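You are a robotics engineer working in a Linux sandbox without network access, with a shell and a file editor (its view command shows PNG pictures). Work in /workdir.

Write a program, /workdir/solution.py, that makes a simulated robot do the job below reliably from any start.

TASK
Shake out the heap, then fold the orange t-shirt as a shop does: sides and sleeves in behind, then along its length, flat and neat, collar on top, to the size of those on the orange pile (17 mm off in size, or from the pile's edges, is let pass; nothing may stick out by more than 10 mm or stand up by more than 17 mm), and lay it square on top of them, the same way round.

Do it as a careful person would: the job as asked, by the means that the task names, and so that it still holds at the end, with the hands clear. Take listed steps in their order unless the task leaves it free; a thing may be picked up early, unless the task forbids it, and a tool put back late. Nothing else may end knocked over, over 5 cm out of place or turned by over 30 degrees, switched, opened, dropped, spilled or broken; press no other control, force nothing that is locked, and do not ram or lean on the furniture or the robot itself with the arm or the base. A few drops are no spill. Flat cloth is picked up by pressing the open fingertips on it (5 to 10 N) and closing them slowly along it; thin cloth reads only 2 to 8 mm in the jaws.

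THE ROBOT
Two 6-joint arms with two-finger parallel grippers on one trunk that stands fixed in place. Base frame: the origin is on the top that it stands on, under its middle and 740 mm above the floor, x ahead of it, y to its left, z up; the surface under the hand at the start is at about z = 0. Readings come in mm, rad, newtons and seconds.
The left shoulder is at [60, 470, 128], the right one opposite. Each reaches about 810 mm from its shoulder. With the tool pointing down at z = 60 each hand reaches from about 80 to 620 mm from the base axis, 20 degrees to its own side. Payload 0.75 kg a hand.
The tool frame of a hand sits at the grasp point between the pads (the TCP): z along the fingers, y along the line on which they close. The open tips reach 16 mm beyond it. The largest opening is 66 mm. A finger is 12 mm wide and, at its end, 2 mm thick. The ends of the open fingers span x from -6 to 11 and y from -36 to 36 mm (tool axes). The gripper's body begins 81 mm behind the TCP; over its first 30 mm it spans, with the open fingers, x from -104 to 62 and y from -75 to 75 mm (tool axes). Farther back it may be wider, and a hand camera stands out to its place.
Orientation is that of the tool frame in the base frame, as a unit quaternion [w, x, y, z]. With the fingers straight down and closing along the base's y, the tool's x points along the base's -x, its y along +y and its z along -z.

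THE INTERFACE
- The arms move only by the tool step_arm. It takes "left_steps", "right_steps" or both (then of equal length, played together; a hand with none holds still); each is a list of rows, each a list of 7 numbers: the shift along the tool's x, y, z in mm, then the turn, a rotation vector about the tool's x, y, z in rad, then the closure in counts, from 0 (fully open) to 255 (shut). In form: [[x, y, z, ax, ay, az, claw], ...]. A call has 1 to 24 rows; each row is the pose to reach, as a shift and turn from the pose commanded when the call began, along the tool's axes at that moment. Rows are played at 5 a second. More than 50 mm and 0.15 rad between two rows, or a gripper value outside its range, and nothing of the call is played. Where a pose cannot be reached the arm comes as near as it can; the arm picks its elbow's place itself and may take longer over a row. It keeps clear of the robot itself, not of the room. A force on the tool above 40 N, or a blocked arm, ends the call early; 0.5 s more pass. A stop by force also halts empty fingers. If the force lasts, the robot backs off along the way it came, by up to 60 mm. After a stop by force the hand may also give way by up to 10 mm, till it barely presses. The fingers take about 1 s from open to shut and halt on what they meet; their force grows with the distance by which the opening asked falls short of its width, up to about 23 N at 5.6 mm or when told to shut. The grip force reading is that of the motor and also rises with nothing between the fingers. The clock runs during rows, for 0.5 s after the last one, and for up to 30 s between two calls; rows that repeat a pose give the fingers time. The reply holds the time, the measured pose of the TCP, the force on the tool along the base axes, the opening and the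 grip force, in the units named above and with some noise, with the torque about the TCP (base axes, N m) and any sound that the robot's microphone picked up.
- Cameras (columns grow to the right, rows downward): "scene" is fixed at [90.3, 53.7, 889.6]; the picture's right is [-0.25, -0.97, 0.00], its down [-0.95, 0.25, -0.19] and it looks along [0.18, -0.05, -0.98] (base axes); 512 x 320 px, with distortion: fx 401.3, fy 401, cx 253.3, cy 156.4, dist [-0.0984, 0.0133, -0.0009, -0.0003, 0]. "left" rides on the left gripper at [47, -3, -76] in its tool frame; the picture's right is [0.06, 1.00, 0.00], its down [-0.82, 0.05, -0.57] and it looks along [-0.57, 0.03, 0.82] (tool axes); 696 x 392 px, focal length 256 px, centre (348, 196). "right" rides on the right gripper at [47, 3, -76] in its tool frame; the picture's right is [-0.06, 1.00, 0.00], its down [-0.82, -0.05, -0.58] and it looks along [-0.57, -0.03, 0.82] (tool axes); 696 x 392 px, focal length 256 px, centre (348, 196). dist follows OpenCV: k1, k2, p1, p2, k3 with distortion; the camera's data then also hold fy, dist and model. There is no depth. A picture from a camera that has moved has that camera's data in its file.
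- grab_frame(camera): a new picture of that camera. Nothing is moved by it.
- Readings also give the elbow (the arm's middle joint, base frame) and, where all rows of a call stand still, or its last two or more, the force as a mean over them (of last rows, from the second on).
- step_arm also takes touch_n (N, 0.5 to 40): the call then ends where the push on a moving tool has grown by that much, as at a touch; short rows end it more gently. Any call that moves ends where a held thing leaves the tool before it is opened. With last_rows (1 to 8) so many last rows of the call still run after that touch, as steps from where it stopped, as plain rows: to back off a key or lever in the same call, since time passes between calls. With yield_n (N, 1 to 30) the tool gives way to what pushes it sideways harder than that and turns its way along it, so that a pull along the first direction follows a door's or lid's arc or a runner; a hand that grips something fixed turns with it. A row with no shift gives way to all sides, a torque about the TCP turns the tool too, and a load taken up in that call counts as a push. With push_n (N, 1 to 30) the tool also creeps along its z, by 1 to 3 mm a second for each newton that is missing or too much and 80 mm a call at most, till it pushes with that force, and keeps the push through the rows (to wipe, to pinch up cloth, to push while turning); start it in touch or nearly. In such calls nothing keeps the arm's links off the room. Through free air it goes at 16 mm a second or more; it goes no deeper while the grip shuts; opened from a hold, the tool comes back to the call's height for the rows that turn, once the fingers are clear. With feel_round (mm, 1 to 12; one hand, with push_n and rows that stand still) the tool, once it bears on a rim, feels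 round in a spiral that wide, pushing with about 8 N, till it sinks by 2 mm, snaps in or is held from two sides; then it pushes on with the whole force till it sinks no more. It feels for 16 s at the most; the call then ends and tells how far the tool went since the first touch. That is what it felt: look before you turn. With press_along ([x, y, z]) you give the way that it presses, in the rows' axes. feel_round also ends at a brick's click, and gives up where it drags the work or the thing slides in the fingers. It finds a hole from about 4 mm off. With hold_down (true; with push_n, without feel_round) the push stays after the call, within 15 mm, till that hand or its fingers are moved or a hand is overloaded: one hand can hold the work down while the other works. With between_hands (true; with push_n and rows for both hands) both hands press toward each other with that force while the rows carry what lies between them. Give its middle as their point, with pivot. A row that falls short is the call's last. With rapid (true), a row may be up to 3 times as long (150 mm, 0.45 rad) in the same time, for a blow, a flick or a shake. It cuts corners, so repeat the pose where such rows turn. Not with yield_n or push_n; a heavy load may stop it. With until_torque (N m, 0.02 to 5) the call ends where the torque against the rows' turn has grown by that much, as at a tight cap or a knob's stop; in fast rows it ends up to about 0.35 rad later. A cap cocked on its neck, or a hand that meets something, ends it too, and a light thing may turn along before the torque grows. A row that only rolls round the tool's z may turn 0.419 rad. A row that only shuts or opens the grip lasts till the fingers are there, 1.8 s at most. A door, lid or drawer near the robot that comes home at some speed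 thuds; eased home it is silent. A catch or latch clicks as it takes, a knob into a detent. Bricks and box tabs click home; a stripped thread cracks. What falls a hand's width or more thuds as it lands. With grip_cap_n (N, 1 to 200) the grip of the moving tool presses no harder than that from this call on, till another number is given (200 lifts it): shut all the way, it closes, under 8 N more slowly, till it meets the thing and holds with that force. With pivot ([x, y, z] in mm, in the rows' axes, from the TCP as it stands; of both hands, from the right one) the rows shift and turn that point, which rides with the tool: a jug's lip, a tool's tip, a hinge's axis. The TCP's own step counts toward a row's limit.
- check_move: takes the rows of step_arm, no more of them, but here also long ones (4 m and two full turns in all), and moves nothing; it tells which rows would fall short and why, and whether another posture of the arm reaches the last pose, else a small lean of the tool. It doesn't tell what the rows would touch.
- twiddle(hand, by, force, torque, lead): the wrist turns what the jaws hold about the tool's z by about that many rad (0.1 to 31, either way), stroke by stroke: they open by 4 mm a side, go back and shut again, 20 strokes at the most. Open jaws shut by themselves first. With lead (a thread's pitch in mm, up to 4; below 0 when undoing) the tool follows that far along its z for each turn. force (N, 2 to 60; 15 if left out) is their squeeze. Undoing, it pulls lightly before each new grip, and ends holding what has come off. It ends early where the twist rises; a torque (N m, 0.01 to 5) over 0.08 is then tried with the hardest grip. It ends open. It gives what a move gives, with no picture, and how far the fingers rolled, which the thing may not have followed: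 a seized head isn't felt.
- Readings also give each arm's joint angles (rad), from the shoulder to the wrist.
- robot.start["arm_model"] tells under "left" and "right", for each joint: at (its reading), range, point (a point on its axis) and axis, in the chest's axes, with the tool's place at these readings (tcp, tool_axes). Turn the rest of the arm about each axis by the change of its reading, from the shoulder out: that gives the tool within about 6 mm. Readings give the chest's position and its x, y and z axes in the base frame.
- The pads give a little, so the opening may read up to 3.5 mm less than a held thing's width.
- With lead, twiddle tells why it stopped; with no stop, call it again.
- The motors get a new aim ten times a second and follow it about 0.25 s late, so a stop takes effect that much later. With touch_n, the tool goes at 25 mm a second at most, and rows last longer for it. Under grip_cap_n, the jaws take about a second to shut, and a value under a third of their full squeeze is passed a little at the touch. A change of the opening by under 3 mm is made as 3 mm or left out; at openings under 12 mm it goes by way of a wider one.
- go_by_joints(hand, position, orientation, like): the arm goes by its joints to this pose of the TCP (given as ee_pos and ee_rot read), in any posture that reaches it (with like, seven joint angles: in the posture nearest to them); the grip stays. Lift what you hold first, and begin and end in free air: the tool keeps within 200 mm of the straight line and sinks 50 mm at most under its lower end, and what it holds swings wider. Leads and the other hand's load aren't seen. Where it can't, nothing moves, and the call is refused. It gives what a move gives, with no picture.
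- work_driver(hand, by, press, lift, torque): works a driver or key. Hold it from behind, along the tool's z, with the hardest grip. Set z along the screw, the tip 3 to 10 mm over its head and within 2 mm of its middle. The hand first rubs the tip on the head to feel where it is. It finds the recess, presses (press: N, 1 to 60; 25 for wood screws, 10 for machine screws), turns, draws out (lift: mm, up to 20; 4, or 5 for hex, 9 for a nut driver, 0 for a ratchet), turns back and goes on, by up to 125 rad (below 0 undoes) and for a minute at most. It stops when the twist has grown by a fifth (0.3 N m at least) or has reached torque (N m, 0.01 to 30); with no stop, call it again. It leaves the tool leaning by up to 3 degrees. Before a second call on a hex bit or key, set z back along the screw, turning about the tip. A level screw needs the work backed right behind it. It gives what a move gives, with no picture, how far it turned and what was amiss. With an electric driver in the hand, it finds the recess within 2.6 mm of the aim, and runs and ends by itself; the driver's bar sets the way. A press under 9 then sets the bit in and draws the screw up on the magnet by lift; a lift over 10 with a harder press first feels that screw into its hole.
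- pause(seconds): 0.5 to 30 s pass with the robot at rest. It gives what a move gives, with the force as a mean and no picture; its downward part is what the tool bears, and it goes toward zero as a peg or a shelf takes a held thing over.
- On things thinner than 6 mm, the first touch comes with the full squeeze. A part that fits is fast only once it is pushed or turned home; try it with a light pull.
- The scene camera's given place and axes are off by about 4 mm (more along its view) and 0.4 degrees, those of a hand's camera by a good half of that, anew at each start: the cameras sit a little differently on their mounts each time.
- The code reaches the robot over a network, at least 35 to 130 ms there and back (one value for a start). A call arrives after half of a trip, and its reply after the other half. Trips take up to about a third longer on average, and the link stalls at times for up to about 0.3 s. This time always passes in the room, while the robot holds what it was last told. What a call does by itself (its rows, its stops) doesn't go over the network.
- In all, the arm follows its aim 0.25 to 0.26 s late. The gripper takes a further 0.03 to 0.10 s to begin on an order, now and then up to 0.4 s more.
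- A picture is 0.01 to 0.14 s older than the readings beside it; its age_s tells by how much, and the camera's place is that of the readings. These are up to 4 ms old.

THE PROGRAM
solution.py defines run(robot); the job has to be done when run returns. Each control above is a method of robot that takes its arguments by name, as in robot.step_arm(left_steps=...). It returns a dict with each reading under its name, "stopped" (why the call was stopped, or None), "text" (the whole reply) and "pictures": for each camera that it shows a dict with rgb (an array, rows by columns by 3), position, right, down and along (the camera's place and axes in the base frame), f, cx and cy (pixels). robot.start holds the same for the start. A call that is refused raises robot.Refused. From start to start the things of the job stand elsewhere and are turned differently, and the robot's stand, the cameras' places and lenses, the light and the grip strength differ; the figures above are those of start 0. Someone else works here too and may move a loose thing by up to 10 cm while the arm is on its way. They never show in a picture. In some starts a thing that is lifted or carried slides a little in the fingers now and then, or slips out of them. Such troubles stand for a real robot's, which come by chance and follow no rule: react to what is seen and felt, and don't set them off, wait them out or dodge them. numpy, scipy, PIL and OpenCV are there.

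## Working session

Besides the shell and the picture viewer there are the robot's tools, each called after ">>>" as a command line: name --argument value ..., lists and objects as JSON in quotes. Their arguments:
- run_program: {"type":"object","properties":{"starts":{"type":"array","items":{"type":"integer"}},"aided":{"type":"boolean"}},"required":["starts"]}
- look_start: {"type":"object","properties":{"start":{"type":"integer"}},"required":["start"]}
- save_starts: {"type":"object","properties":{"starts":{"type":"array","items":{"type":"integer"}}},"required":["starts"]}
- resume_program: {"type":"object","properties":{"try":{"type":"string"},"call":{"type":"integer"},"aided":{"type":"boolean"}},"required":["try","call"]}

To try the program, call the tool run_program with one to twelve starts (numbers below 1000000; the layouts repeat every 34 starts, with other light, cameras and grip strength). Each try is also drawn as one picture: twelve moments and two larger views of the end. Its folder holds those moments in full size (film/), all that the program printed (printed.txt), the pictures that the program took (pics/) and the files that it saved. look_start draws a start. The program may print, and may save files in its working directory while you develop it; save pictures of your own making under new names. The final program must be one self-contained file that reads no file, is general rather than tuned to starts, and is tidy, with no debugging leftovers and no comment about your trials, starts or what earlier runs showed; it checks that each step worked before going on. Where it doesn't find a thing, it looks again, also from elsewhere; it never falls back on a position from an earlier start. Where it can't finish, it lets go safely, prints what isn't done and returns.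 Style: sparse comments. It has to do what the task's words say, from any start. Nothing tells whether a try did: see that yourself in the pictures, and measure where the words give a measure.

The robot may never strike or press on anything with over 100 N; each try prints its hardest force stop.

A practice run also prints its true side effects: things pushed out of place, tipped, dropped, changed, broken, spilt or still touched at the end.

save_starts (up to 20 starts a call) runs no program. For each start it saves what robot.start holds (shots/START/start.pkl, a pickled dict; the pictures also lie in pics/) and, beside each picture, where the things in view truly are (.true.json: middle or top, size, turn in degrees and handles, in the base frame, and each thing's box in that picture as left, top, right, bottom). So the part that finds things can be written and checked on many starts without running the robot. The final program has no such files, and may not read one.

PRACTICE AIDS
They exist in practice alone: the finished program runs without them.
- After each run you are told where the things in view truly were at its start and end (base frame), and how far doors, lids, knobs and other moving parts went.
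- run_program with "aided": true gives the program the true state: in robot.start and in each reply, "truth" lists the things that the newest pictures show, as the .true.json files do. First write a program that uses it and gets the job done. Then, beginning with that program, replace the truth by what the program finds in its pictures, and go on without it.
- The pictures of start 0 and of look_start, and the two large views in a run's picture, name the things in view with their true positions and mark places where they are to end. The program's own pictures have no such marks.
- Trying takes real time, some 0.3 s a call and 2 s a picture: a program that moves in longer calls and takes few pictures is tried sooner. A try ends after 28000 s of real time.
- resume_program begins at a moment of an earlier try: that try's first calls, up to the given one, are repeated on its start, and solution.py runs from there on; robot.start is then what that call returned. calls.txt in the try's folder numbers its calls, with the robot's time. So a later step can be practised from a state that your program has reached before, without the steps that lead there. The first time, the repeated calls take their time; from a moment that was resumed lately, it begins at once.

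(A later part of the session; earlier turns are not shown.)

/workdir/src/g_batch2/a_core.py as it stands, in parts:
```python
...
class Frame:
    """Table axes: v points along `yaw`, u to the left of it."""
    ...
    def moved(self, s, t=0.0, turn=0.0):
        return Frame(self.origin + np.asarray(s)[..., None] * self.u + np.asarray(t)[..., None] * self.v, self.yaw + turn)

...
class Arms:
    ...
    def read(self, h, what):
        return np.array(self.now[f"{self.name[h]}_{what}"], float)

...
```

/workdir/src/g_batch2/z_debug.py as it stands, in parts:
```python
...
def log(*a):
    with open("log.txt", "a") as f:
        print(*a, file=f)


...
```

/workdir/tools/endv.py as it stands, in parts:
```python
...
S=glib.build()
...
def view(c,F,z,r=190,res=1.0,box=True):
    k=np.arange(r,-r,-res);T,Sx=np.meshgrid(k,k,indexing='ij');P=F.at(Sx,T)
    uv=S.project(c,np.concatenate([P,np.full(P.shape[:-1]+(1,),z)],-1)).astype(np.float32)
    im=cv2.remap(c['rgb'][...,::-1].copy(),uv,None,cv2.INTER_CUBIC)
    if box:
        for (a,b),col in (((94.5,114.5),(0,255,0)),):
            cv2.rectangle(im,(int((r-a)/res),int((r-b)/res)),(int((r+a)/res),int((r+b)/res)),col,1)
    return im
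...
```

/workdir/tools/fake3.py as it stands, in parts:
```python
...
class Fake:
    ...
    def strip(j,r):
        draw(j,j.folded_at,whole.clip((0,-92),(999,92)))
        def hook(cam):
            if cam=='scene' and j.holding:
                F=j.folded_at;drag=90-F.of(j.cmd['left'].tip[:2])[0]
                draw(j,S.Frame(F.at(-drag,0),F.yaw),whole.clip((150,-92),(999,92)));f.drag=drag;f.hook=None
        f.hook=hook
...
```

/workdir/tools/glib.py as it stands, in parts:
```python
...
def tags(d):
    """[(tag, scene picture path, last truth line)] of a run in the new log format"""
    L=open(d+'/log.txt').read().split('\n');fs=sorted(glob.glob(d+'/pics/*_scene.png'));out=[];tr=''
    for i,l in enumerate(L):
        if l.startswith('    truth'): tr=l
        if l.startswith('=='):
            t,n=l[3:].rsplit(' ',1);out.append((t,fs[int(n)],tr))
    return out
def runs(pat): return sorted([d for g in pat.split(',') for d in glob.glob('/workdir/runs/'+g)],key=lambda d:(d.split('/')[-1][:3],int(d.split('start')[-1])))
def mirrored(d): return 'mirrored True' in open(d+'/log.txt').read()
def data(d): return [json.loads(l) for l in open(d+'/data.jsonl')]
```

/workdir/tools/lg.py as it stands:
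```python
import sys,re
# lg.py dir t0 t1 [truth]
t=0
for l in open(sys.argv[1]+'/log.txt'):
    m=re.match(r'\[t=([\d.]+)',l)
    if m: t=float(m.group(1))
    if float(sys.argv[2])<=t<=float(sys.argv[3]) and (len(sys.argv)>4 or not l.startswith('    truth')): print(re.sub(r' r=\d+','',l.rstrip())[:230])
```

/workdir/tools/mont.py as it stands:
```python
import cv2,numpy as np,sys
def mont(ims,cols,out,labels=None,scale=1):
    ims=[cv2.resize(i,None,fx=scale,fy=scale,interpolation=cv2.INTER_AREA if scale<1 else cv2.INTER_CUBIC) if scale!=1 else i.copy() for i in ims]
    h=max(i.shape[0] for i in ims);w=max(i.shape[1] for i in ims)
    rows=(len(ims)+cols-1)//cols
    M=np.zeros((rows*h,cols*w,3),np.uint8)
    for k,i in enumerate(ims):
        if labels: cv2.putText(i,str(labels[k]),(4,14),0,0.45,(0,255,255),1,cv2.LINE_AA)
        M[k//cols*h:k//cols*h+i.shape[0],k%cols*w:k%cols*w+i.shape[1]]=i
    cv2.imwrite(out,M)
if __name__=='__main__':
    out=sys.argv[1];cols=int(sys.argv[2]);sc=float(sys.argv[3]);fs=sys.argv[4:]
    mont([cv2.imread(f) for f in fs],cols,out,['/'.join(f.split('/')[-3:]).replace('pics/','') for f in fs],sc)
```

View /workdir/view/a.png

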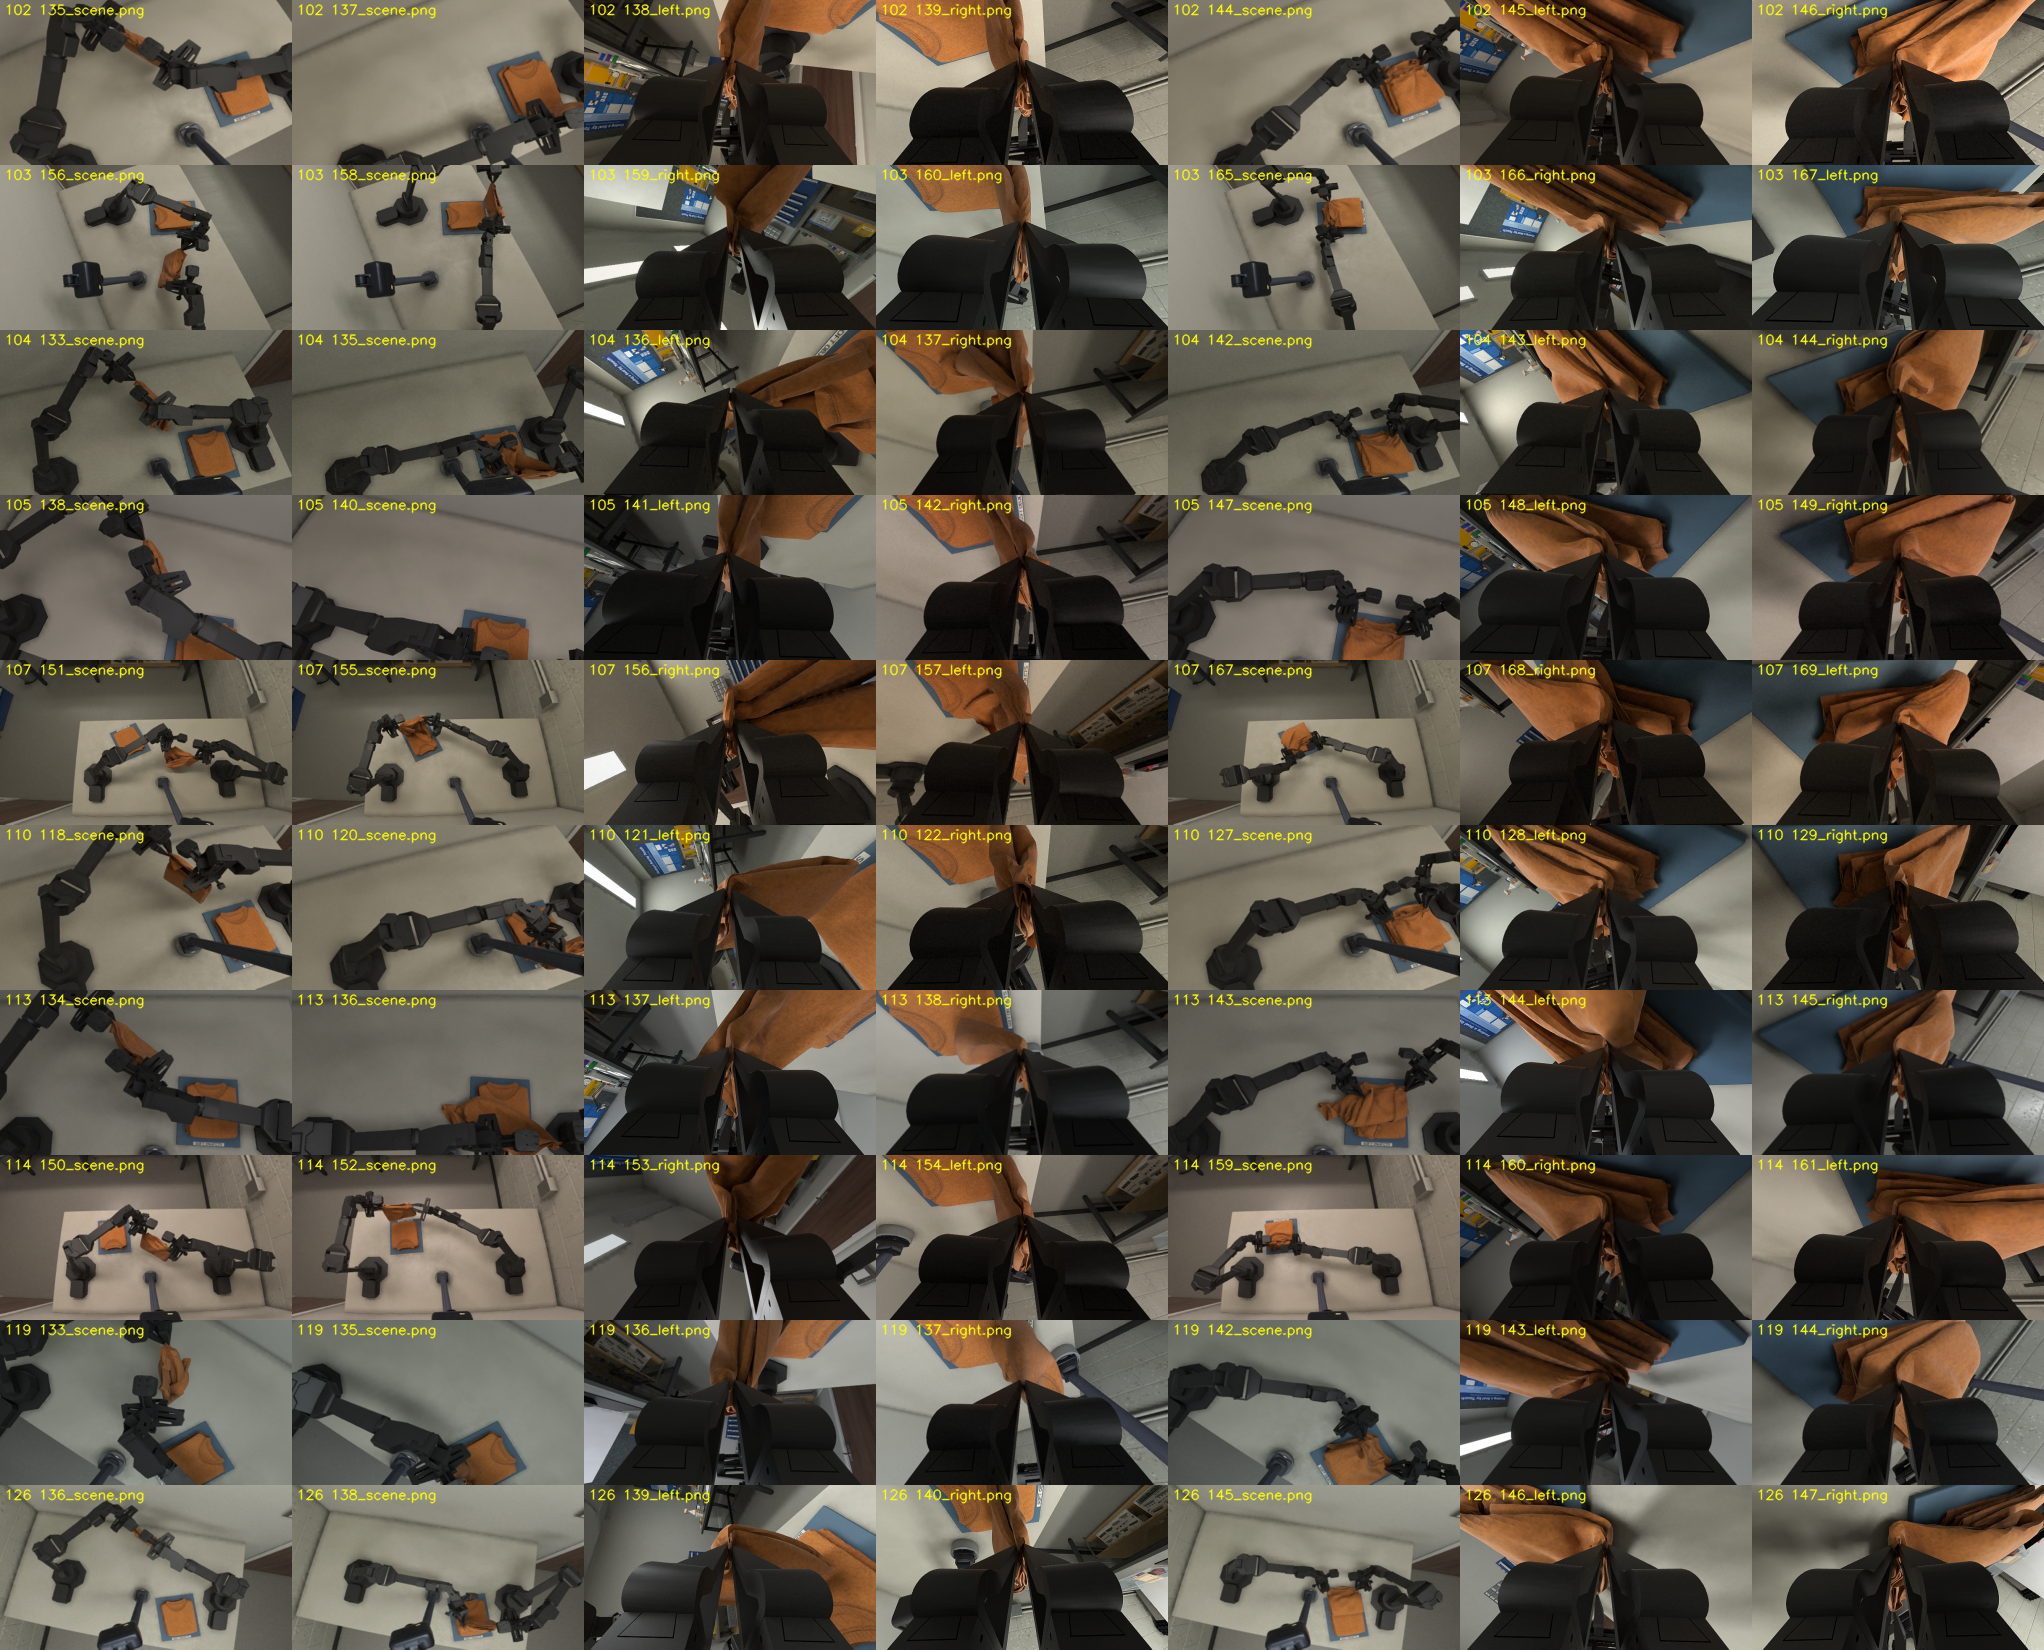

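```bash
cd /workdir; ls src src/* tools | head -120; ls runs | cut -c1-3 | uniq -c; python3 tools/lg.py runs/020_start126 225 270 | head -50
```

```text
src/base.py
src/base6.py
src/dbg.py
src/exp1.py
src/exp2.py
src/exp3.py
src/exp4.py
src/exp5.py
src/exp6.py
src/exp7.py
src/general1.py
src/grip.py
src/grip6.py
src/ids.py
src/moves.py
src/moves6.py
src/probe1.py
src/vision.py

src:
base.py
base6.py
dbg.py
exp1.py
exp2.py
exp3.py
exp4.py
exp5.py
exp6.py
exp7.py
g_batch1
g_batch2
general1.py
grip.py
grip6.py
ids.py
moves.py
moves6.py
probe1.py
vision.py

src/g_batch1:
a_core.py
b_see.py
c_find.py
d_plan.py
e_hands.py
f_job.py
z_debug.py
z_variants.txt

src/g_batch2:
a_core.py
b_see.py
c_find.py
d_plan.py
e_hands.py
f_job.py
z_debug.py
z_variants.txt

tools:
after.py
balls.py
brief.py
build.py
ed.py
endv.py
fake.py
fake2.py
fake3.py
geo.py
glib.py
grid.py
kp.py
lagfit.py
lg.py
lib.py
mkids.py
mont.py
pilemove.py
pnp.py
seq.py
stackv.py
variants.py
      1 002
      1 004
      3 005
      8 006
      2 007
      2 008
      1 009
     12 011
     12 012
     12 013
      1 014
     12 016
      1 017
      1 018
     12 020
[t=227.7] 19r  | r [-120,-250,362] e[0,-1,2] op 65.9 F[0,-5,-6]
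overhang [-12.   2.] -0.01
    strain 0
[t=233.4] 24r  | r [-158,-257,233] e[-1,0,7] op 65.9 F[-1,0,2]
[t=237.0] 15r  | r [-177,-260,92] e[-1,-1,8] op 65.9 F[-2,1,3]
[t=238.4] 3r  | r [-177,-260,187] e[0,-1,-12] op 65.9 F[0,0,-5]
    sight {'right': ([-177.0, -260.0, 58.0], [3.0, -14.0])}
    strain 0
[t=240.4] 7r  | r [-91,-248,82] e[-1,-1,3] op 55.8 F[-1,0,3]
[t=244.5] 17r ['push_n','press_along'] | r [-90,-248,63] e[-1,1,-14] op 0.0 F[-2,0,4]
[t=245.3] 1r  | r [-90,-248,72] e[3,-3,-3] op 0.0 F[1,0,-4]
GRIP right op 0.0 in 18 side 1
    strain 0
[t=246.4] 2r  | r [-88,-247,83] e[0,-1,6] op 62.2 F[-2,2,3]
[t=250.4] 17r ['push_n','press_along'] | r [-87,-247,63] e[-1,0,-14] op 0.0 F[-2,1,7]
[t=251.2] 1r  | r [-87,-247,72] e[3,-3,-2] op 0.0 F[1,1,-4]
GRIP right op 0.0 in 20 side 1
    strain 4
[t=252.9] 4r  | r [-85,-250,74] e[0,-1,8] op 64.2 F[0,2,3]
[t=257.1] 17r ['push_n','press_along'] | r [-84,-250,63] e[0,1,-9] op 0.0 F[0,0,12]
[t=257.9] 1r  | r [-84,-250,72] e[3,-4,-3] op 0.0 F[1,1,-4]
GRIP right op 0.0 in 23 side -3
TROUBLE the fingers did not get the cloth
[t=260.0] 3r  | l [300,530,250] e[1,7,3] op 65.9 F[-2,0,0] | r [-84,-250,72] e[2,-4,-1] op 65.9 F[0,0,-4]
[t=261.2] 3r  | l [300,530,340] e[0,6,2] op 65.9 F[-4,0,-6] | r [-84,-250,162] e[1,-3,-4] op 65.9 F[0,1,-4]
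[t=263.1] 23r  | l [300,530,250] e[3,7,83] op 65.9 F[3,2,5] | r [300,-530,250] e[-336,250,-76] op 65.9 F[-4,4,3]
    TIGHT right -29 row 3 [[-35.0, -277.0, 171.0]]
    ! right hand out of reach, approached as far as the arm can: row 5 (row 5: joint 6 at its end (1 is at the shoulder); short by 8.0 mm and 0.087 rad)
[t=263.9] 18r  | l [300,530,250] e[3,7,81] op 65.9 F[5,3,6] | r [300,-530,250] e[-335,249,-76] op 65.9 F[-4,4,4]
    TIGHT right -29 row 0 [[-21.0, -288.0, 176.0]]
    ! right hand out of reach, approached as far as the arm can: row 1 (row 1: joint 6 at its end (1 is at the shoulder); short by 18.0 mm and 0.087 rad)
[t=264.8] 18r  | l [300,530,250] e[4,7,77] op 65.9 F[5,2,5] | r [300,-530,250] e[-336,249,-76] op 65.9 F[-3,4,2]
    TIGHT right -29 row 0 [[-21.0, -288.0, 176.0]]
    ! right hand out of reach, approached as far as the arm can: row 1 (row 1: joint 6 at its end (1 is at the shoulder); short by 17.0 mm and 0.07 rad)
```

```bash
cd /workdir; cat > /tmp/t1.py <<'E'
import sys; sys.path.insert(0,'/workdir/tools')
from mont import mont; import glib,cv2,glob,numpy as np
from endv import view,S
import re
ims=[];lab=[]
for d in glib.runs('020_*'):
    T=glib.tags(d);L=open(d+'/log.txt').read()
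    st=re.findall(r'stack (\d+) (\d+) \[\s*(-?\d+)\.\s+(-?\d+)\.\] (-?[\d.]+)',L)
    sts=[x for x in T if x[0]=='stack']
    if len(sts)<2: continue
    for x,s in zip(sts,st):
        F=S.Frame((float(s[2]),float(s[3])),float(s[4])).moved(112);F=S.Frame(F.origin,F.yaw+np.pi/2)
        ims.append(view(glib.cam(x[1],glib.mirrored(d)),F,22,r=150,res=0.8));lab.append(d.split('start')[-1]+' '+x[2].split('top ')[-1])
    fs=sorted(glob.glob(d+'/pics/*.png'));x=[x for x in T if x[0]=='towed'][0]
    ims.append(cv2.resize(cv2.imread(fs[fs.index(x[1])+1])[::-1,::-1][:,152:544],(375,375)));lab.append('')
mont(ims,6,'/workdir/view/a.png',lab,0.85)
E
python3 /tmp/t1.py
```

```text
(no output)
```

View /workdir/view/a.png

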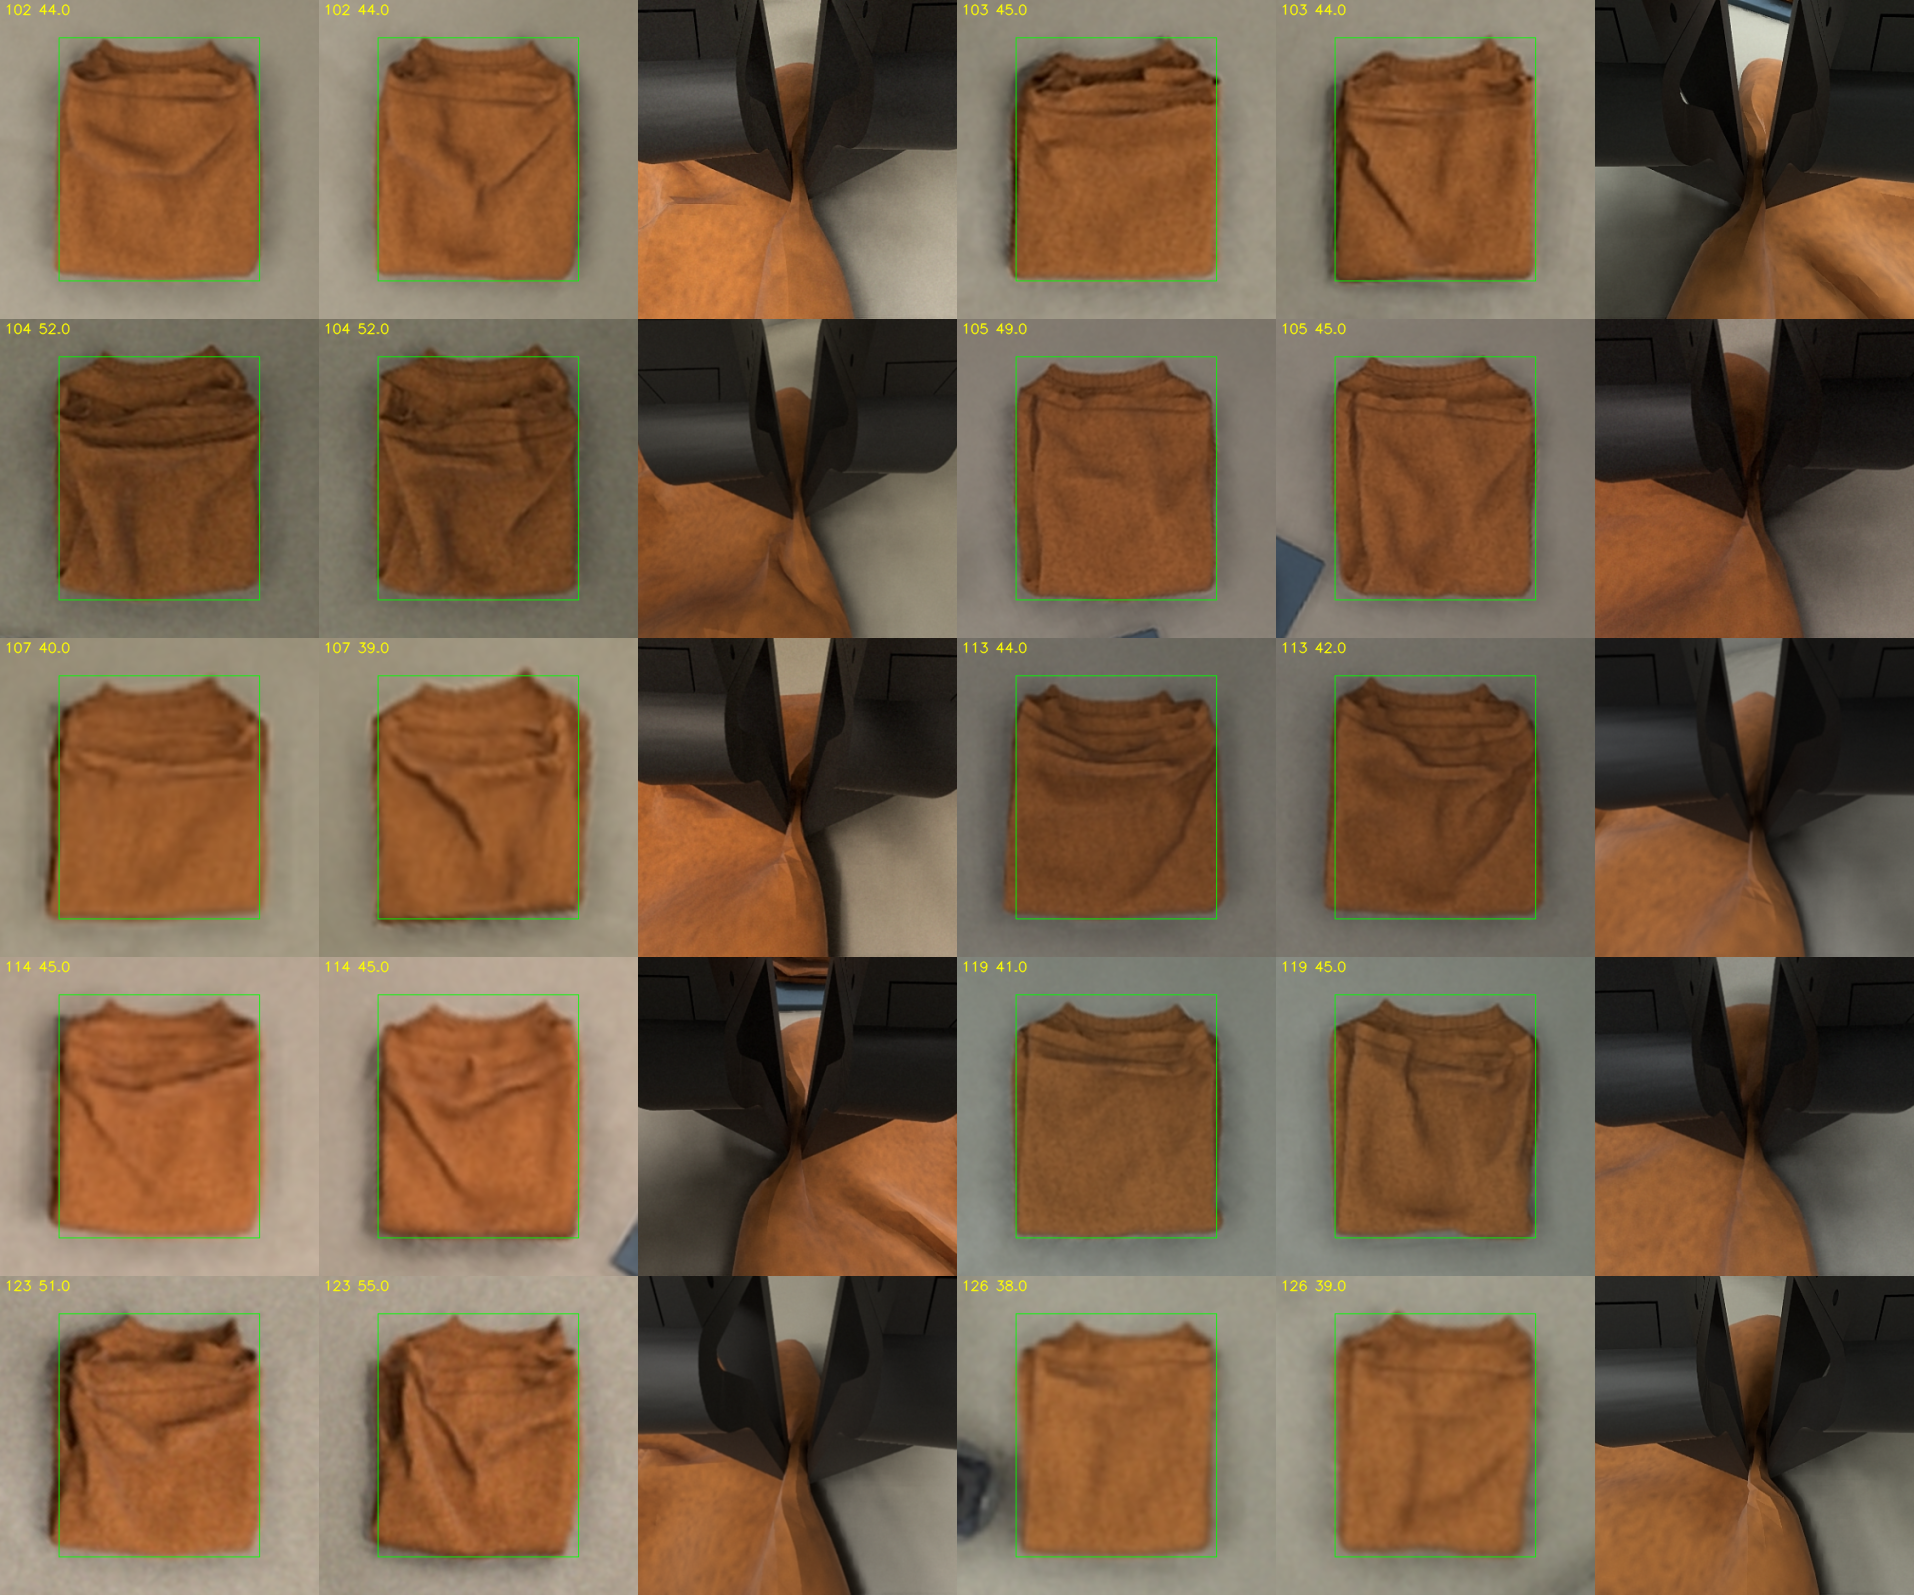

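```bash
cd /workdir; python3 - <<'E'
import sys; sys.path.insert(0,'tools')
import glib,json
D=glib.data('runs/020_start103')
print(json.dumps(D[-1]['truth'])[:2500])
for d in glib.runs('020_*'):
    last=None;out=[]
    for r in glib.data(d):
        for t in r.get('truth') or []:
            if t['name']=='orange t-shirt' and t['top_z']<115 and r['left_opening']>60 and r['right_opening']>60:
                k=(round(t['centre'][2]),t['top_z'])
                if k!=last: out.append((round(r['time']),)+k)
                last=k
    print(d[-3:],out)
E
```

```text
[{"name": "orange t-shirt", "centre": [365.0, 297.0, 62.0], "corners": [[481.0, 355.0, 67.0], [293.0, 416.0, 59.0], [244.0, 229.0, 59.0], [417.0, 170.0, 51.0]], "top_z": 86.0, "own_corners": [[247.0, 281.0, 56.0], [290.0, 389.0, 60.0], [349.0, 270.0, 55.0], [351.0, 327.0, 69.0]], "lies_open": 0.27, "neck": [277.0, 331.0, 56.0]}, {"name": "folded orange t-shirt", "centre": [345.0, 298.0, 39.0], "size": [189.0, 229.0, 21.0], "yaw": 71.0, "tilt": 0, "foot_top_z": [29.0, 50.0]}, {"name": "folded orange t-shirt", "centre": [335.0, 295.0, 18.0], "size": [189.0, 229.0, 21.0], "yaw": 69.0, "tilt": 0, "foot_top_z": [6.0, 30.0]}, {"name": "shirt board", "centre": [346.0, 292.0, 4.0], "size": [230.0, 280.0, 8.0], "yaw": 70.0, "tilt": 0, "foot_top_z": [0.0, 8.0]}]
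102 [(3, 32, 111.0), (69, 5, 27.0), (96, 5, 25.0), (118, 8, 28.0), (147, 13, 44.0), (221, 63, 91.0)]
103 [(3, 32, 111.0), (74, 5, 31.0), (100, 5, 29.0), (127, 6, 30.0), (148, 8, 42.0), (175, 14, 45.0), (197, 13, 44.0), (247, 62, 85.0), (259, 62, 87.0), (260, 63, 98.0), (260, 62, 86.0), (275, 62, 89.0), (276, 63, 97.0), (277, 62, 86.0)]
104 [(2, 32, 111.0), (67, 6, 31.0), (94, 6, 24.0), (114, 8, 39.0), (142, 14, 52.0), (162, 13, 52.0), (217, 67, 102.0)]
105 [(3, 32, 111.0), (69, 6, 32.0), (96, 6, 28.0), (118, 9, 42.0), (146, 15, 49.0), (167, 14, 45.0), (224, 70, 102.0), (237, 70, 103.0), (238, 70, 102.0)]
107 [(2, 32, 111.0), (72, 5, 35.0), (100, 5, 25.0), (127, 5, 31.0), (149, 8, 35.0), (177, 13, 40.0), (201, 12, 39.0), (261, 65, 95.0)]
110 [(3, 32, 111.0), (66, 6, 27.0), (94, 6, 25.0), (115, 9, 40.0), (146, 14, 58.0), (202, 63, 90.0)]
113 [(3, 32, 111.0), (70, 4, 23.0), (97, 5, 24.0), (119, 7, 31.0), (148, 13, 44.0), (171, 12, 42.0), (224, 57, 105.0), (237, 58, 104.0), (239, 57, 103.0), (240, 57, 104.0), (256, 58, 104.0), (258, 59, 103.0), (258, 57, 103.0)]
114 [(3, 32, 111.0), (68, 5, 33.0), (94, 5, 26.0), (122, 6, 26.0), (143, 8, 35.0), (172, 13, 45.0), (194, 12, 45.0), (246, 62, 92.0)]
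119 [(3, 32, 111.0), (69, 5, 24.0), (96, 5, 22.0), (115, 8, 38.0), (144, 12, 41.0), (164, 12, 45.0), (218, 72, 112.0), (230, 73, 113.0), (231, 72, 111.0), (249, 73, 112.0), (250, 72, 111.0)]
123 [(3, 32, 111.0), (77, 6, 30.0), (104, 5, 26.0), (132, 6, 30.0), (154, 8, 30.0), (184, 14, 51.0), (207, 13, 55.0), (234, 13, 53.0), (250, 28, 111.0)]
124 [(2, 32, 111.0), (76, 7, 49.0), (105, 10, 38.0), (133, 8, 40.0), (155, 12, 49.0), (184, 13, 50.0), (200, 13, 48.0)]
126 [(2, 32, 111.0), (64, 5, 31.0), (99, 5, 21.0), (121, 7, 32.0), (147, 12, 38.0), (170, 12, 39.0), (223, 47, 93.0), (246, 46, 93.0), (260, 48, 91.0)]
```

View /workdir/runs/020_start103/film.png

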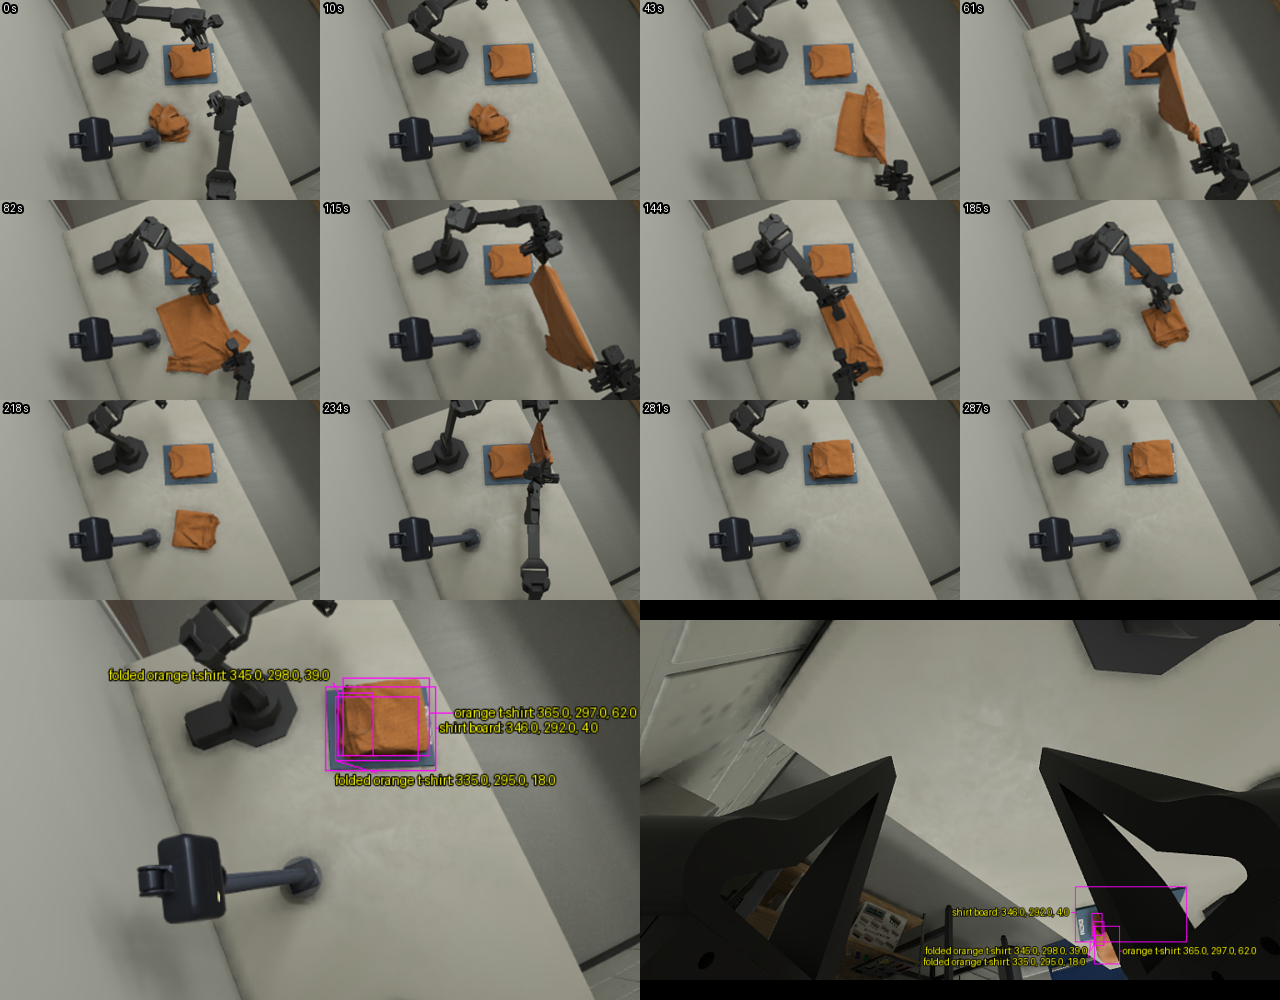

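```bash
cd /workdir; cat > tools/score.py <<'E'
import sys; sys.path.insert(0,'/workdir/tools')
import glib,numpy as np
def state(d,t=1e9):
    sh=pl=None
    for r in glib.data(d):
        if r['time']>t: break
        for x in r.get('truth') or []:
            if x['name']=='orange t-shirt': sh=x
            if x['name'].startswith('folded') and x['centre'][2]>30: pl=x
    return sh,pl
def line(sh,pl):
    a=np.radians(pl['yaw']+90);v=np.array([np.cos(a),np.sin(a)]);u=np.array([-v[1],v[0]])
    f=lambda p:[round((np.array(p[:2])-pl['centre'][:2])@u),round((np.array(p[:2])-pl['centre'][:2])@v)]
    C=sorted((f(p) for p in sh['corners']),key=lambda p:(p[1]>0,p[0]))
    return f"corners {C} neck {f(sh['neck'])} hem {[f(p) for p in sh['own_corners'][:2]]} cuffs {[f(p) for p in sh['own_corners'][2:]]} mid {f(sh['centre'])} z {sh['centre'][2]:.0f} top {sh['top_z']:.0f}".replace(', ',',')
if __name__=='__main__':
    for d in glib.runs(sys.argv[1]): print(d.split('/')[-1],line(*state(d)))
E
python3 tools/score.py '020_*'; for d in runs/020_*; do echo $d $(grep -o "t=[0-9.]* r=[0-9]*" $d/log.txt | tail -1) $(stat -c %y $d/log.txt | cut -c12-19); done; nproc
```

```text
020_start102 corners [[-107,-80],[84,-107],[-68,115],[97,88]] neck [19,93] hem [[53,91],[-22,114]] cuffs [[54,7],[-34,5]] mid [4,-6] z 63 top 91
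020_start103 corners [[-98,-110],[98,-110],[-95,88],[98,73]] neck [-9,75] hem [[48,87],[-68,82]] cuffs [[25,-13],[-29,4]] mid [-6,-19] z 62 top 86
020_start104 corners [[-126,-123],[92,-76],[-96,71],[65,78]] neck [-12,69] hem [[-5,23],[-74,59]] cuffs [[-21,-31],[75,-62]] mid [-31,-33] z 67 top 102
020_start105 corners [[-63,-91],[113,-94],[-74,69],[103,77]] neck [8,73] hem [[48,59],[-12,64]] cuffs [[61,15],[25,-33]] mid [31,-20] z 70 top 102
020_start107 corners [[-85,-85],[128,-103],[-96,51],[81,85]] neck [-1,64] hem [[33,71],[75,63]] cuffs [[-31,-3],[52,-16]] mid [23,-27] z 65 top 95
020_start110 corners [[-104,-86],[75,-95],[-102,116],[88,115]] neck [6,96] hem [[40,120],[-68,113]] cuffs [[19,15],[-14,-30]] mid [-10,2] z 63 top 90
020_start113 corners [[-92,-23],[44,-117],[-78,90],[208,29]] neck [17,-39] hem [[39,68],[-47,86]] cuffs [[105,8],[208,22]] mid [52,-6] z 57 top 103
020_start114 corners [[-112,-90],[82,-106],[-89,114],[80,96]] neck [-13,78] hem [[34,80],[-50,107]] cuffs [[28,-7],[-45,8]] mid [-11,-7] z 62 top 92
020_start119 corners [[-65,-76],[104,-92],[-71,77],[82,98]] neck [28,75] hem [[30,94],[114,-70]] cuffs [[33,-13],[-5,-28]] mid [26,-22] z 72 top 111
020_start123 corners [[117,197],[174,292],[336,155],[371,294]] neck [169,241] hem [[237,235],[234,202]] cuffs [[124,210],[169,264]] mid [256,239] z 28 top 111
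020_start124 corners [[325,-39],[154,96],[277,267],[409,144]] neck [303,46] hem [[352,128],[292,46]] cuffs [[233,21],[317,58]] mid [289,113] z 13 top 48
020_start126 corners [[-88,193],[-85,5],[84,19],[88,187]] neck [4,179] hem [[10,167],[-44,189]] cuffs [[28,139],[-37,87]] mid [0,97] z 48 top 91
runs/020_start102 t=229.6 r=2151 06:26:10
runs/020_start103 t=287.2 r=2377 06:29:05
runs/020_start104 t=232.7 r=2247 06:27:43
runs/020_start105 t=268.8 r=2253 06:26:58
runs/020_start107 t=322.8 r=2389 06:30:17
runs/020_start110 t=236.3 r=2178 06:26:37
runs/020_start113 t=271.1 r=2204 06:26:11
runs/020_start114 t=293.9 r=2343 06:29:28
runs/020_start119 t=261.9 r=2186 06:26:49
runs/020_start123 t=255.2 r=2229 06:26:40
runs/020_start124 t=205.7 r=2113 06:24:39
runs/020_start126 t=264.8 r=2358 06:28:42
2
```

```bash
cd /workdir; cat > tools/layv.py <<'E'
import sys; sys.path.insert(0,'/workdir/tools')
import glib,numpy as np,re
from score import state,line
from scipy.spatial.transform import Rotation as Ro
for d in glib.runs(sys.argv[1]):
    L=open(d+'/log.txt').read().split('\n');t=0;ts={}
    for l in L:
        m=re.match(r'\[t=([\d.]+)',l)
        if m: t=float(m.group(1))
        if l.startswith('=='): ts.setdefault(l.split()[1],t)
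    if 'landed' not in ts: continue
    print(d[-3:],[l.strip() for l in L if 'sight' in l][:1])
    sh,pl=state(d,ts['hung']);a=np.radians(pl['yaw']+90);v=np.array([np.cos(a),np.sin(a),0]);u=np.array([-v[1],v[0],0]);B=np.array([u,v,[0,0,1]]);o=np.array(pl['centre'][:2]+[0])
    for r in glib.data(d):
        if ts['hung']-.1<=r['time']<=ts['landed']+3:
            s=f"  {r['time']:.1f}"
            for h in ('left','right'):
                R=Ro.from_quat(np.roll(r[h+'_ee_rot'],-1)).as_matrix();tip=np.array(r[h+'_ee_pos'])+16*R[:,2]
                s+=f" | {(B@(tip-o)).round().astype(int).tolist()} z{(B@R[:,2]).round(1).tolist()} y{(B@R[:,1]).round(1).tolist()}".replace(', ',',')
            print(s)
            if r['time']>=ts['landed']-.1 or abs(r['time']-ts['hung'])<.1: print('        ',line(state(d,r['time'])[0],pl))
E
python3 tools/layv.py '020_start102,020_start103,020_start110,020_start114,020_start126'
```

```text
102 ["sight {'left': ([179.0, -205.0, 62.0], [-2.0, 1.0]), 'right': ([160.0, -344.0, 62.0], [-0.0, 7.0])}"]
  206.6 | [72,-133,252] z[-0.7,-0.2,-0.7] y[-0.0,1.0,-0.2] | [-73,-116,254] z[0.4,-0.2,-0.9] y[-0.0,-1.0,0.2]
         corners [[-93,-121],[-85,-162],[93,-142],[96,-127]] neck [3,-138] hem [[50,-123],[-44,-127]] cuffs [[45,-152],[-40,-112]] mid [0,-130] z 176 top 289
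  207.7 | [69,-132,232] z[-0.7,-0.2,-0.7] y[-0.0,1.0,-0.2] | [-72,-119,236] z[0.4,-0.2,-0.9] y[-0.0,-1.0,0.2]
  208.8 | [69,-133,229] z[-0.7,-0.2,-0.7] y[-0.0,1.0,-0.2] | [-66,-120,237] z[0.5,-0.2,-0.9] y[-0.0,-1.0,0.2]
  211.8 | [76,49,73] z[-0.7,-0.3,-0.6] y[0.0,0.9,-0.5] | [-65,68,79] z[0.4,-0.4,-0.8] y[0.0,-0.9,0.5]
  212.9 | [72,59,67] z[-0.8,-0.3,-0.6] y[0.0,0.9,-0.5] | [-60,74,62] z[0.4,-0.4,-0.8] y[0.0,-0.9,0.5]
         corners [[-107,-73],[84,-105],[-76,84],[98,67]] neck [9,66] hem [[54,80],[-28,92]] cuffs [[52,9],[-33,6]] mid [3,-5] z 64 top 96
  214.8 | [73,117,77] z[-0.8,-0.3,-0.5] y[-0.0,0.9,-0.4] | [-60,124,72] z[0.4,-0.5,-0.8] y[0.0,-0.9,0.5]
         corners [[-107,-80],[84,-107],[-68,115],[97,88]] neck [19,93] hem [[53,91],[-22,114]] cuffs [[54,7],[-34,5]] mid [4,-6] z 62 top 91
103 ["sight {'right': ([295.0, -389.0, 62.0], [8.0, -4.0]), 'left': ([248.0, -257.0, 62.0], [-4.0, -0.0])}"]
  233.6 | [-88,-120,261] z[0.4,-0.2,-0.9] y[0.0,-1.0,0.2] | [83,-124,259] z[-0.9,-0.4,-0.1] y[-0.3,0.8,-0.5]
         corners [[-96,-111],[-84,-151],[105,-123],[112,-160]] neck [-3,-127] hem [[73,-115],[-73,-120]] cuffs [[36,-134],[-22,-135]] mid [5,-136] z 176 top 286
  234.6 | [-88,-123,239] z[0.4,-0.2,-0.9] y[0.0,-1.0,0.2] | [81,-127,239] z[-0.9,-0.4,-0.2] y[-0.3,0.8,-0.5]
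  235.6 | [-83,-124,231] z[0.4,-0.2,-0.9] y[0.0,-1.0,0.2] | [73,-128,236] z[-0.9,-0.5,-0.2] y[-0.3,0.8,-0.5]
  238.4 | [-89,62,78] z[0.5,-0.2,-0.9] y[0.0,-1.0,0.3] | [81,56,81] z[-0.9,-0.3,-0.4] y[-0.0,0.8,-0.5]
  239.3 | [-84,70,65] z[0.4,-0.3,-0.9] y[0.0,-1.0,0.3] | [67,66,68] z[-0.9,-0.3,-0.4] y[-0.0,0.8,-0.5]
         corners [[-98,-110],[99,-108],[-100,67],[93,59]] neck [-7,72] hem [[58,77],[-67,70]] cuffs [[25,-13],[-30,4]] mid [-6,-20] z 62 top 95
  241.1 | [-84,128,75] z[0.5,-0.2,-0.9] y[-0.0,-1.0,0.2] | [67,127,77] z[-0.9,-0.3,-0.3] y[-0.1,0.9,-0.5]
         corners [[-98,-112],[100,-109],[-95,87],[96,74]] neck [-9,75] hem [[48,87],[-68,82]] cuffs [[25,-13],[-30,3]] mid [-5,-20] z 62 top 85
  242.3 | [-83,132,158] z[0.5,-0.2,-0.9] y[-0.0,-1.0,0.2] | [67,127,130] z[-0.9,-0.2,-0.2] y[-0.1,0.9,-0.4]
         corners [[-98,-112],[100,-109],[-95,87],[96,74]] neck [-9,75] hem [[48,87],[-68,82]] cuffs [[25,-13],[-30,3]] mid [-5,-20] z 62 top 85
110 ["sight {'left': ([58.0, -165.0, 62.0], [-0.0, 1.0]), 'right': ([53.0, -305.0, 62.0], [1.0, 11.0])}"]
  187.6 | [85,-116,259] z[-0.4,-0.8,-0.4] y[-0.0,0.4,-0.9] | [-60,-128,260] z[0.5,-0.1,-0.9] y[0.1,-1.0,0.2]
         corners [[-106,-107],[-85,-147],[77,-154],[95,-99]] neck [10,-127] hem [[55,-121],[-69,-108]] cuffs [[30,-135],[-6,-92]] mid [0,-118] z 187 top 297
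  189.0 | [85,-117,237] z[-0.4,-0.9,-0.3] y[0.1,0.3,-1.0] | [-59,-131,242] z[0.5,-0.1,-0.9] y[0.0,-1.0,0.2]
  190.0 | [82,-118,235] z[-0.4,-0.9,-0.3] y[0.1,0.3,-1.0] | [-57,-130,238] z[0.5,-0.1,-0.9] y[0.1,-1.0,0.2]
  193.1 | [77,71,69] z[-0.6,-0.5,-0.7] y[-0.0,0.8,-0.5] | [-69,59,79] z[0.2,-0.7,-0.7] y[-0.1,-0.7,0.7]
  194.1 | [72,77,67] z[-0.6,-0.5,-0.7] y[-0.0,0.8,-0.5] | [-67,67,63] z[0.2,-0.7,-0.7] y[-0.1,-0.7,0.7]
         corners [[-113,-84],[74,-95],[-99,95],[87,88]] neck [6,69] hem [[45,68],[-63,89]] cuffs [[19,15],[-14,-30]] mid [-9,1] z 65 top 106
  196.1 | [70,136,80] z[-0.6,-0.5,-0.7] y[-0.0,0.8,-0.5] | [-70,125,80] z[0.2,-0.7,-0.7] y[-0.1,-0.7,0.7]
         corners [[-113,-85],[74,-95],[-99,119],[88,115]] neck [7,96] hem [[40,120],[-63,114]] cuffs [[19,15],[-15,-30]] mid [-10,3] z 63 top 90
114 ["sight {'right': ([244.0, -313.0, 62.0], [4.0, -2.0]), 'left': ([255.0, -173.0, 62.0], [-5.0, -14.0])}"]
  231.4 | [-73,-125,267] z[0.4,-0.2,-0.9] y[0.0,-1.0,0.2] | [68,-124,256] z[-0.9,-0.4,0.1] y[-0.3,0.8,-0.4]
         corners [[-84,-133],[-83,-98],[70,-178],[103,-119]] neck [-5,-133] hem [[71,-118],[-50,-130]] cuffs [[36,-140],[-32,-127]] mid [2,-129] z 188 top 294
  232.5 | [-73,-128,248] z[0.4,-0.2,-0.9] y[0.0,-1.0,0.2] | [67,-124,237] z[-0.9,-0.4,-0.0] y[-0.3,0.8,-0.4]
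  233.5 | [-71,-127,234] z[0.4,-0.2,-0.9] y[0.0,-1.0,0.2] | [63,-127,235] z[-0.9,-0.4,-0.0] y[-0.3,0.8,-0.4]
  236.7 | [-75,57,82] z[0.4,-0.0,-0.9] y[0.0,-1.0,0.0] | [70,59,76] z[-0.5,-0.5,-0.8] y[-0.0,0.9,-0.5]
  237.9 | [-70,70,64] z[0.4,-0.0,-0.9] y[0.0,-1.0,0.0] | [61,63,69] z[-0.5,-0.5,-0.7] y[-0.0,0.8,-0.5]
         corners [[-103,-91],[91,-103],[-87,73],[88,77]] neck [-14,51] hem [[39,68],[-48,59]] cuffs [[37,-7],[-37,7]] mid [-3,-8] z 63 top 94
  240.2 | [-73,135,67] z[0.2,0.1,-1.0] y[0.0,-1.0,-0.1] | [57,117,64] z[-0.4,-0.5,-0.8] y[-0.0,0.8,-0.5]
         corners [[-64,-84],[128,-48],[-93,119],[81,138]] neck [-9,106] hem [[35,117],[-54,123]] cuffs [[51,33],[-24,29]] mid [13,23] z 64 top 90
126 ["sight {'left': ([53.0, -107.0, 62.0], [-0.0, -7.0]), 'right': ([99.0, -240.0, 62.0], [-2.0, -13.0])}"]
  209.7 | [76,-12,256] z[-0.2,-0.9,-0.3] y[0.2,0.3,-0.9] | [-78,-35,268] z[0.4,-0.2,-0.9] y[0.0,-1.0,0.2]
         corners [[-99,-54],[-96,-31],[82,-55],[94,-9]] neck [16,-35] hem [[19,-41],[-35,-39]] cuffs [[38,-32],[-38,-42]] mid [-1,-38] z 173 top 288
  210.9 | [76,-14,237] z[-0.2,-0.9,-0.3] y[0.3,0.3,-0.9] | [-75,-39,248] z[0.4,-0.2,-0.9] y[0.0,-1.0,0.2]
  211.9 | [71,-16,243] z[-0.2,-0.9,-0.3] y[0.3,0.3,-0.9] | [-74,-37,244] z[0.4,-0.2,-0.9] y[0.0,-1.0,0.2]
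  214.8 | [75,180,33] z[-0.4,-0.5,-0.8] y[0.0,0.8,-0.5] | [-79,152,53] z[0.4,-0.5,-0.8] y[0.0,-0.9,0.5]
  215.8 | [70,184,36] z[-0.4,-0.5,-0.8] y[0.0,0.8,-0.5] | [-78,164,30] z[0.4,-0.5,-0.8] y[0.0,-0.9,0.5]
         corners [[-102,165],[-92,18],[83,27],[89,187]] neck [5,175] hem [[11,175],[-51,179]] cuffs [[26,146],[-39,95]] mid [-1,105] z 49 top 95
  217.7 | [66,240,40] z[-0.4,-0.5,-0.8] y[0.0,0.8,-0.5] | [-79,221,43] z[0.4,-0.5,-0.8] y[0.0,-0.9,0.5]
         corners [[-92,18],[-87,199],[84,27],[86,196]] neck [1,187] hem [[8,175],[-45,196]] cuffs [[26,144],[-39,95]] mid [-1,105] z 47 top 93
```

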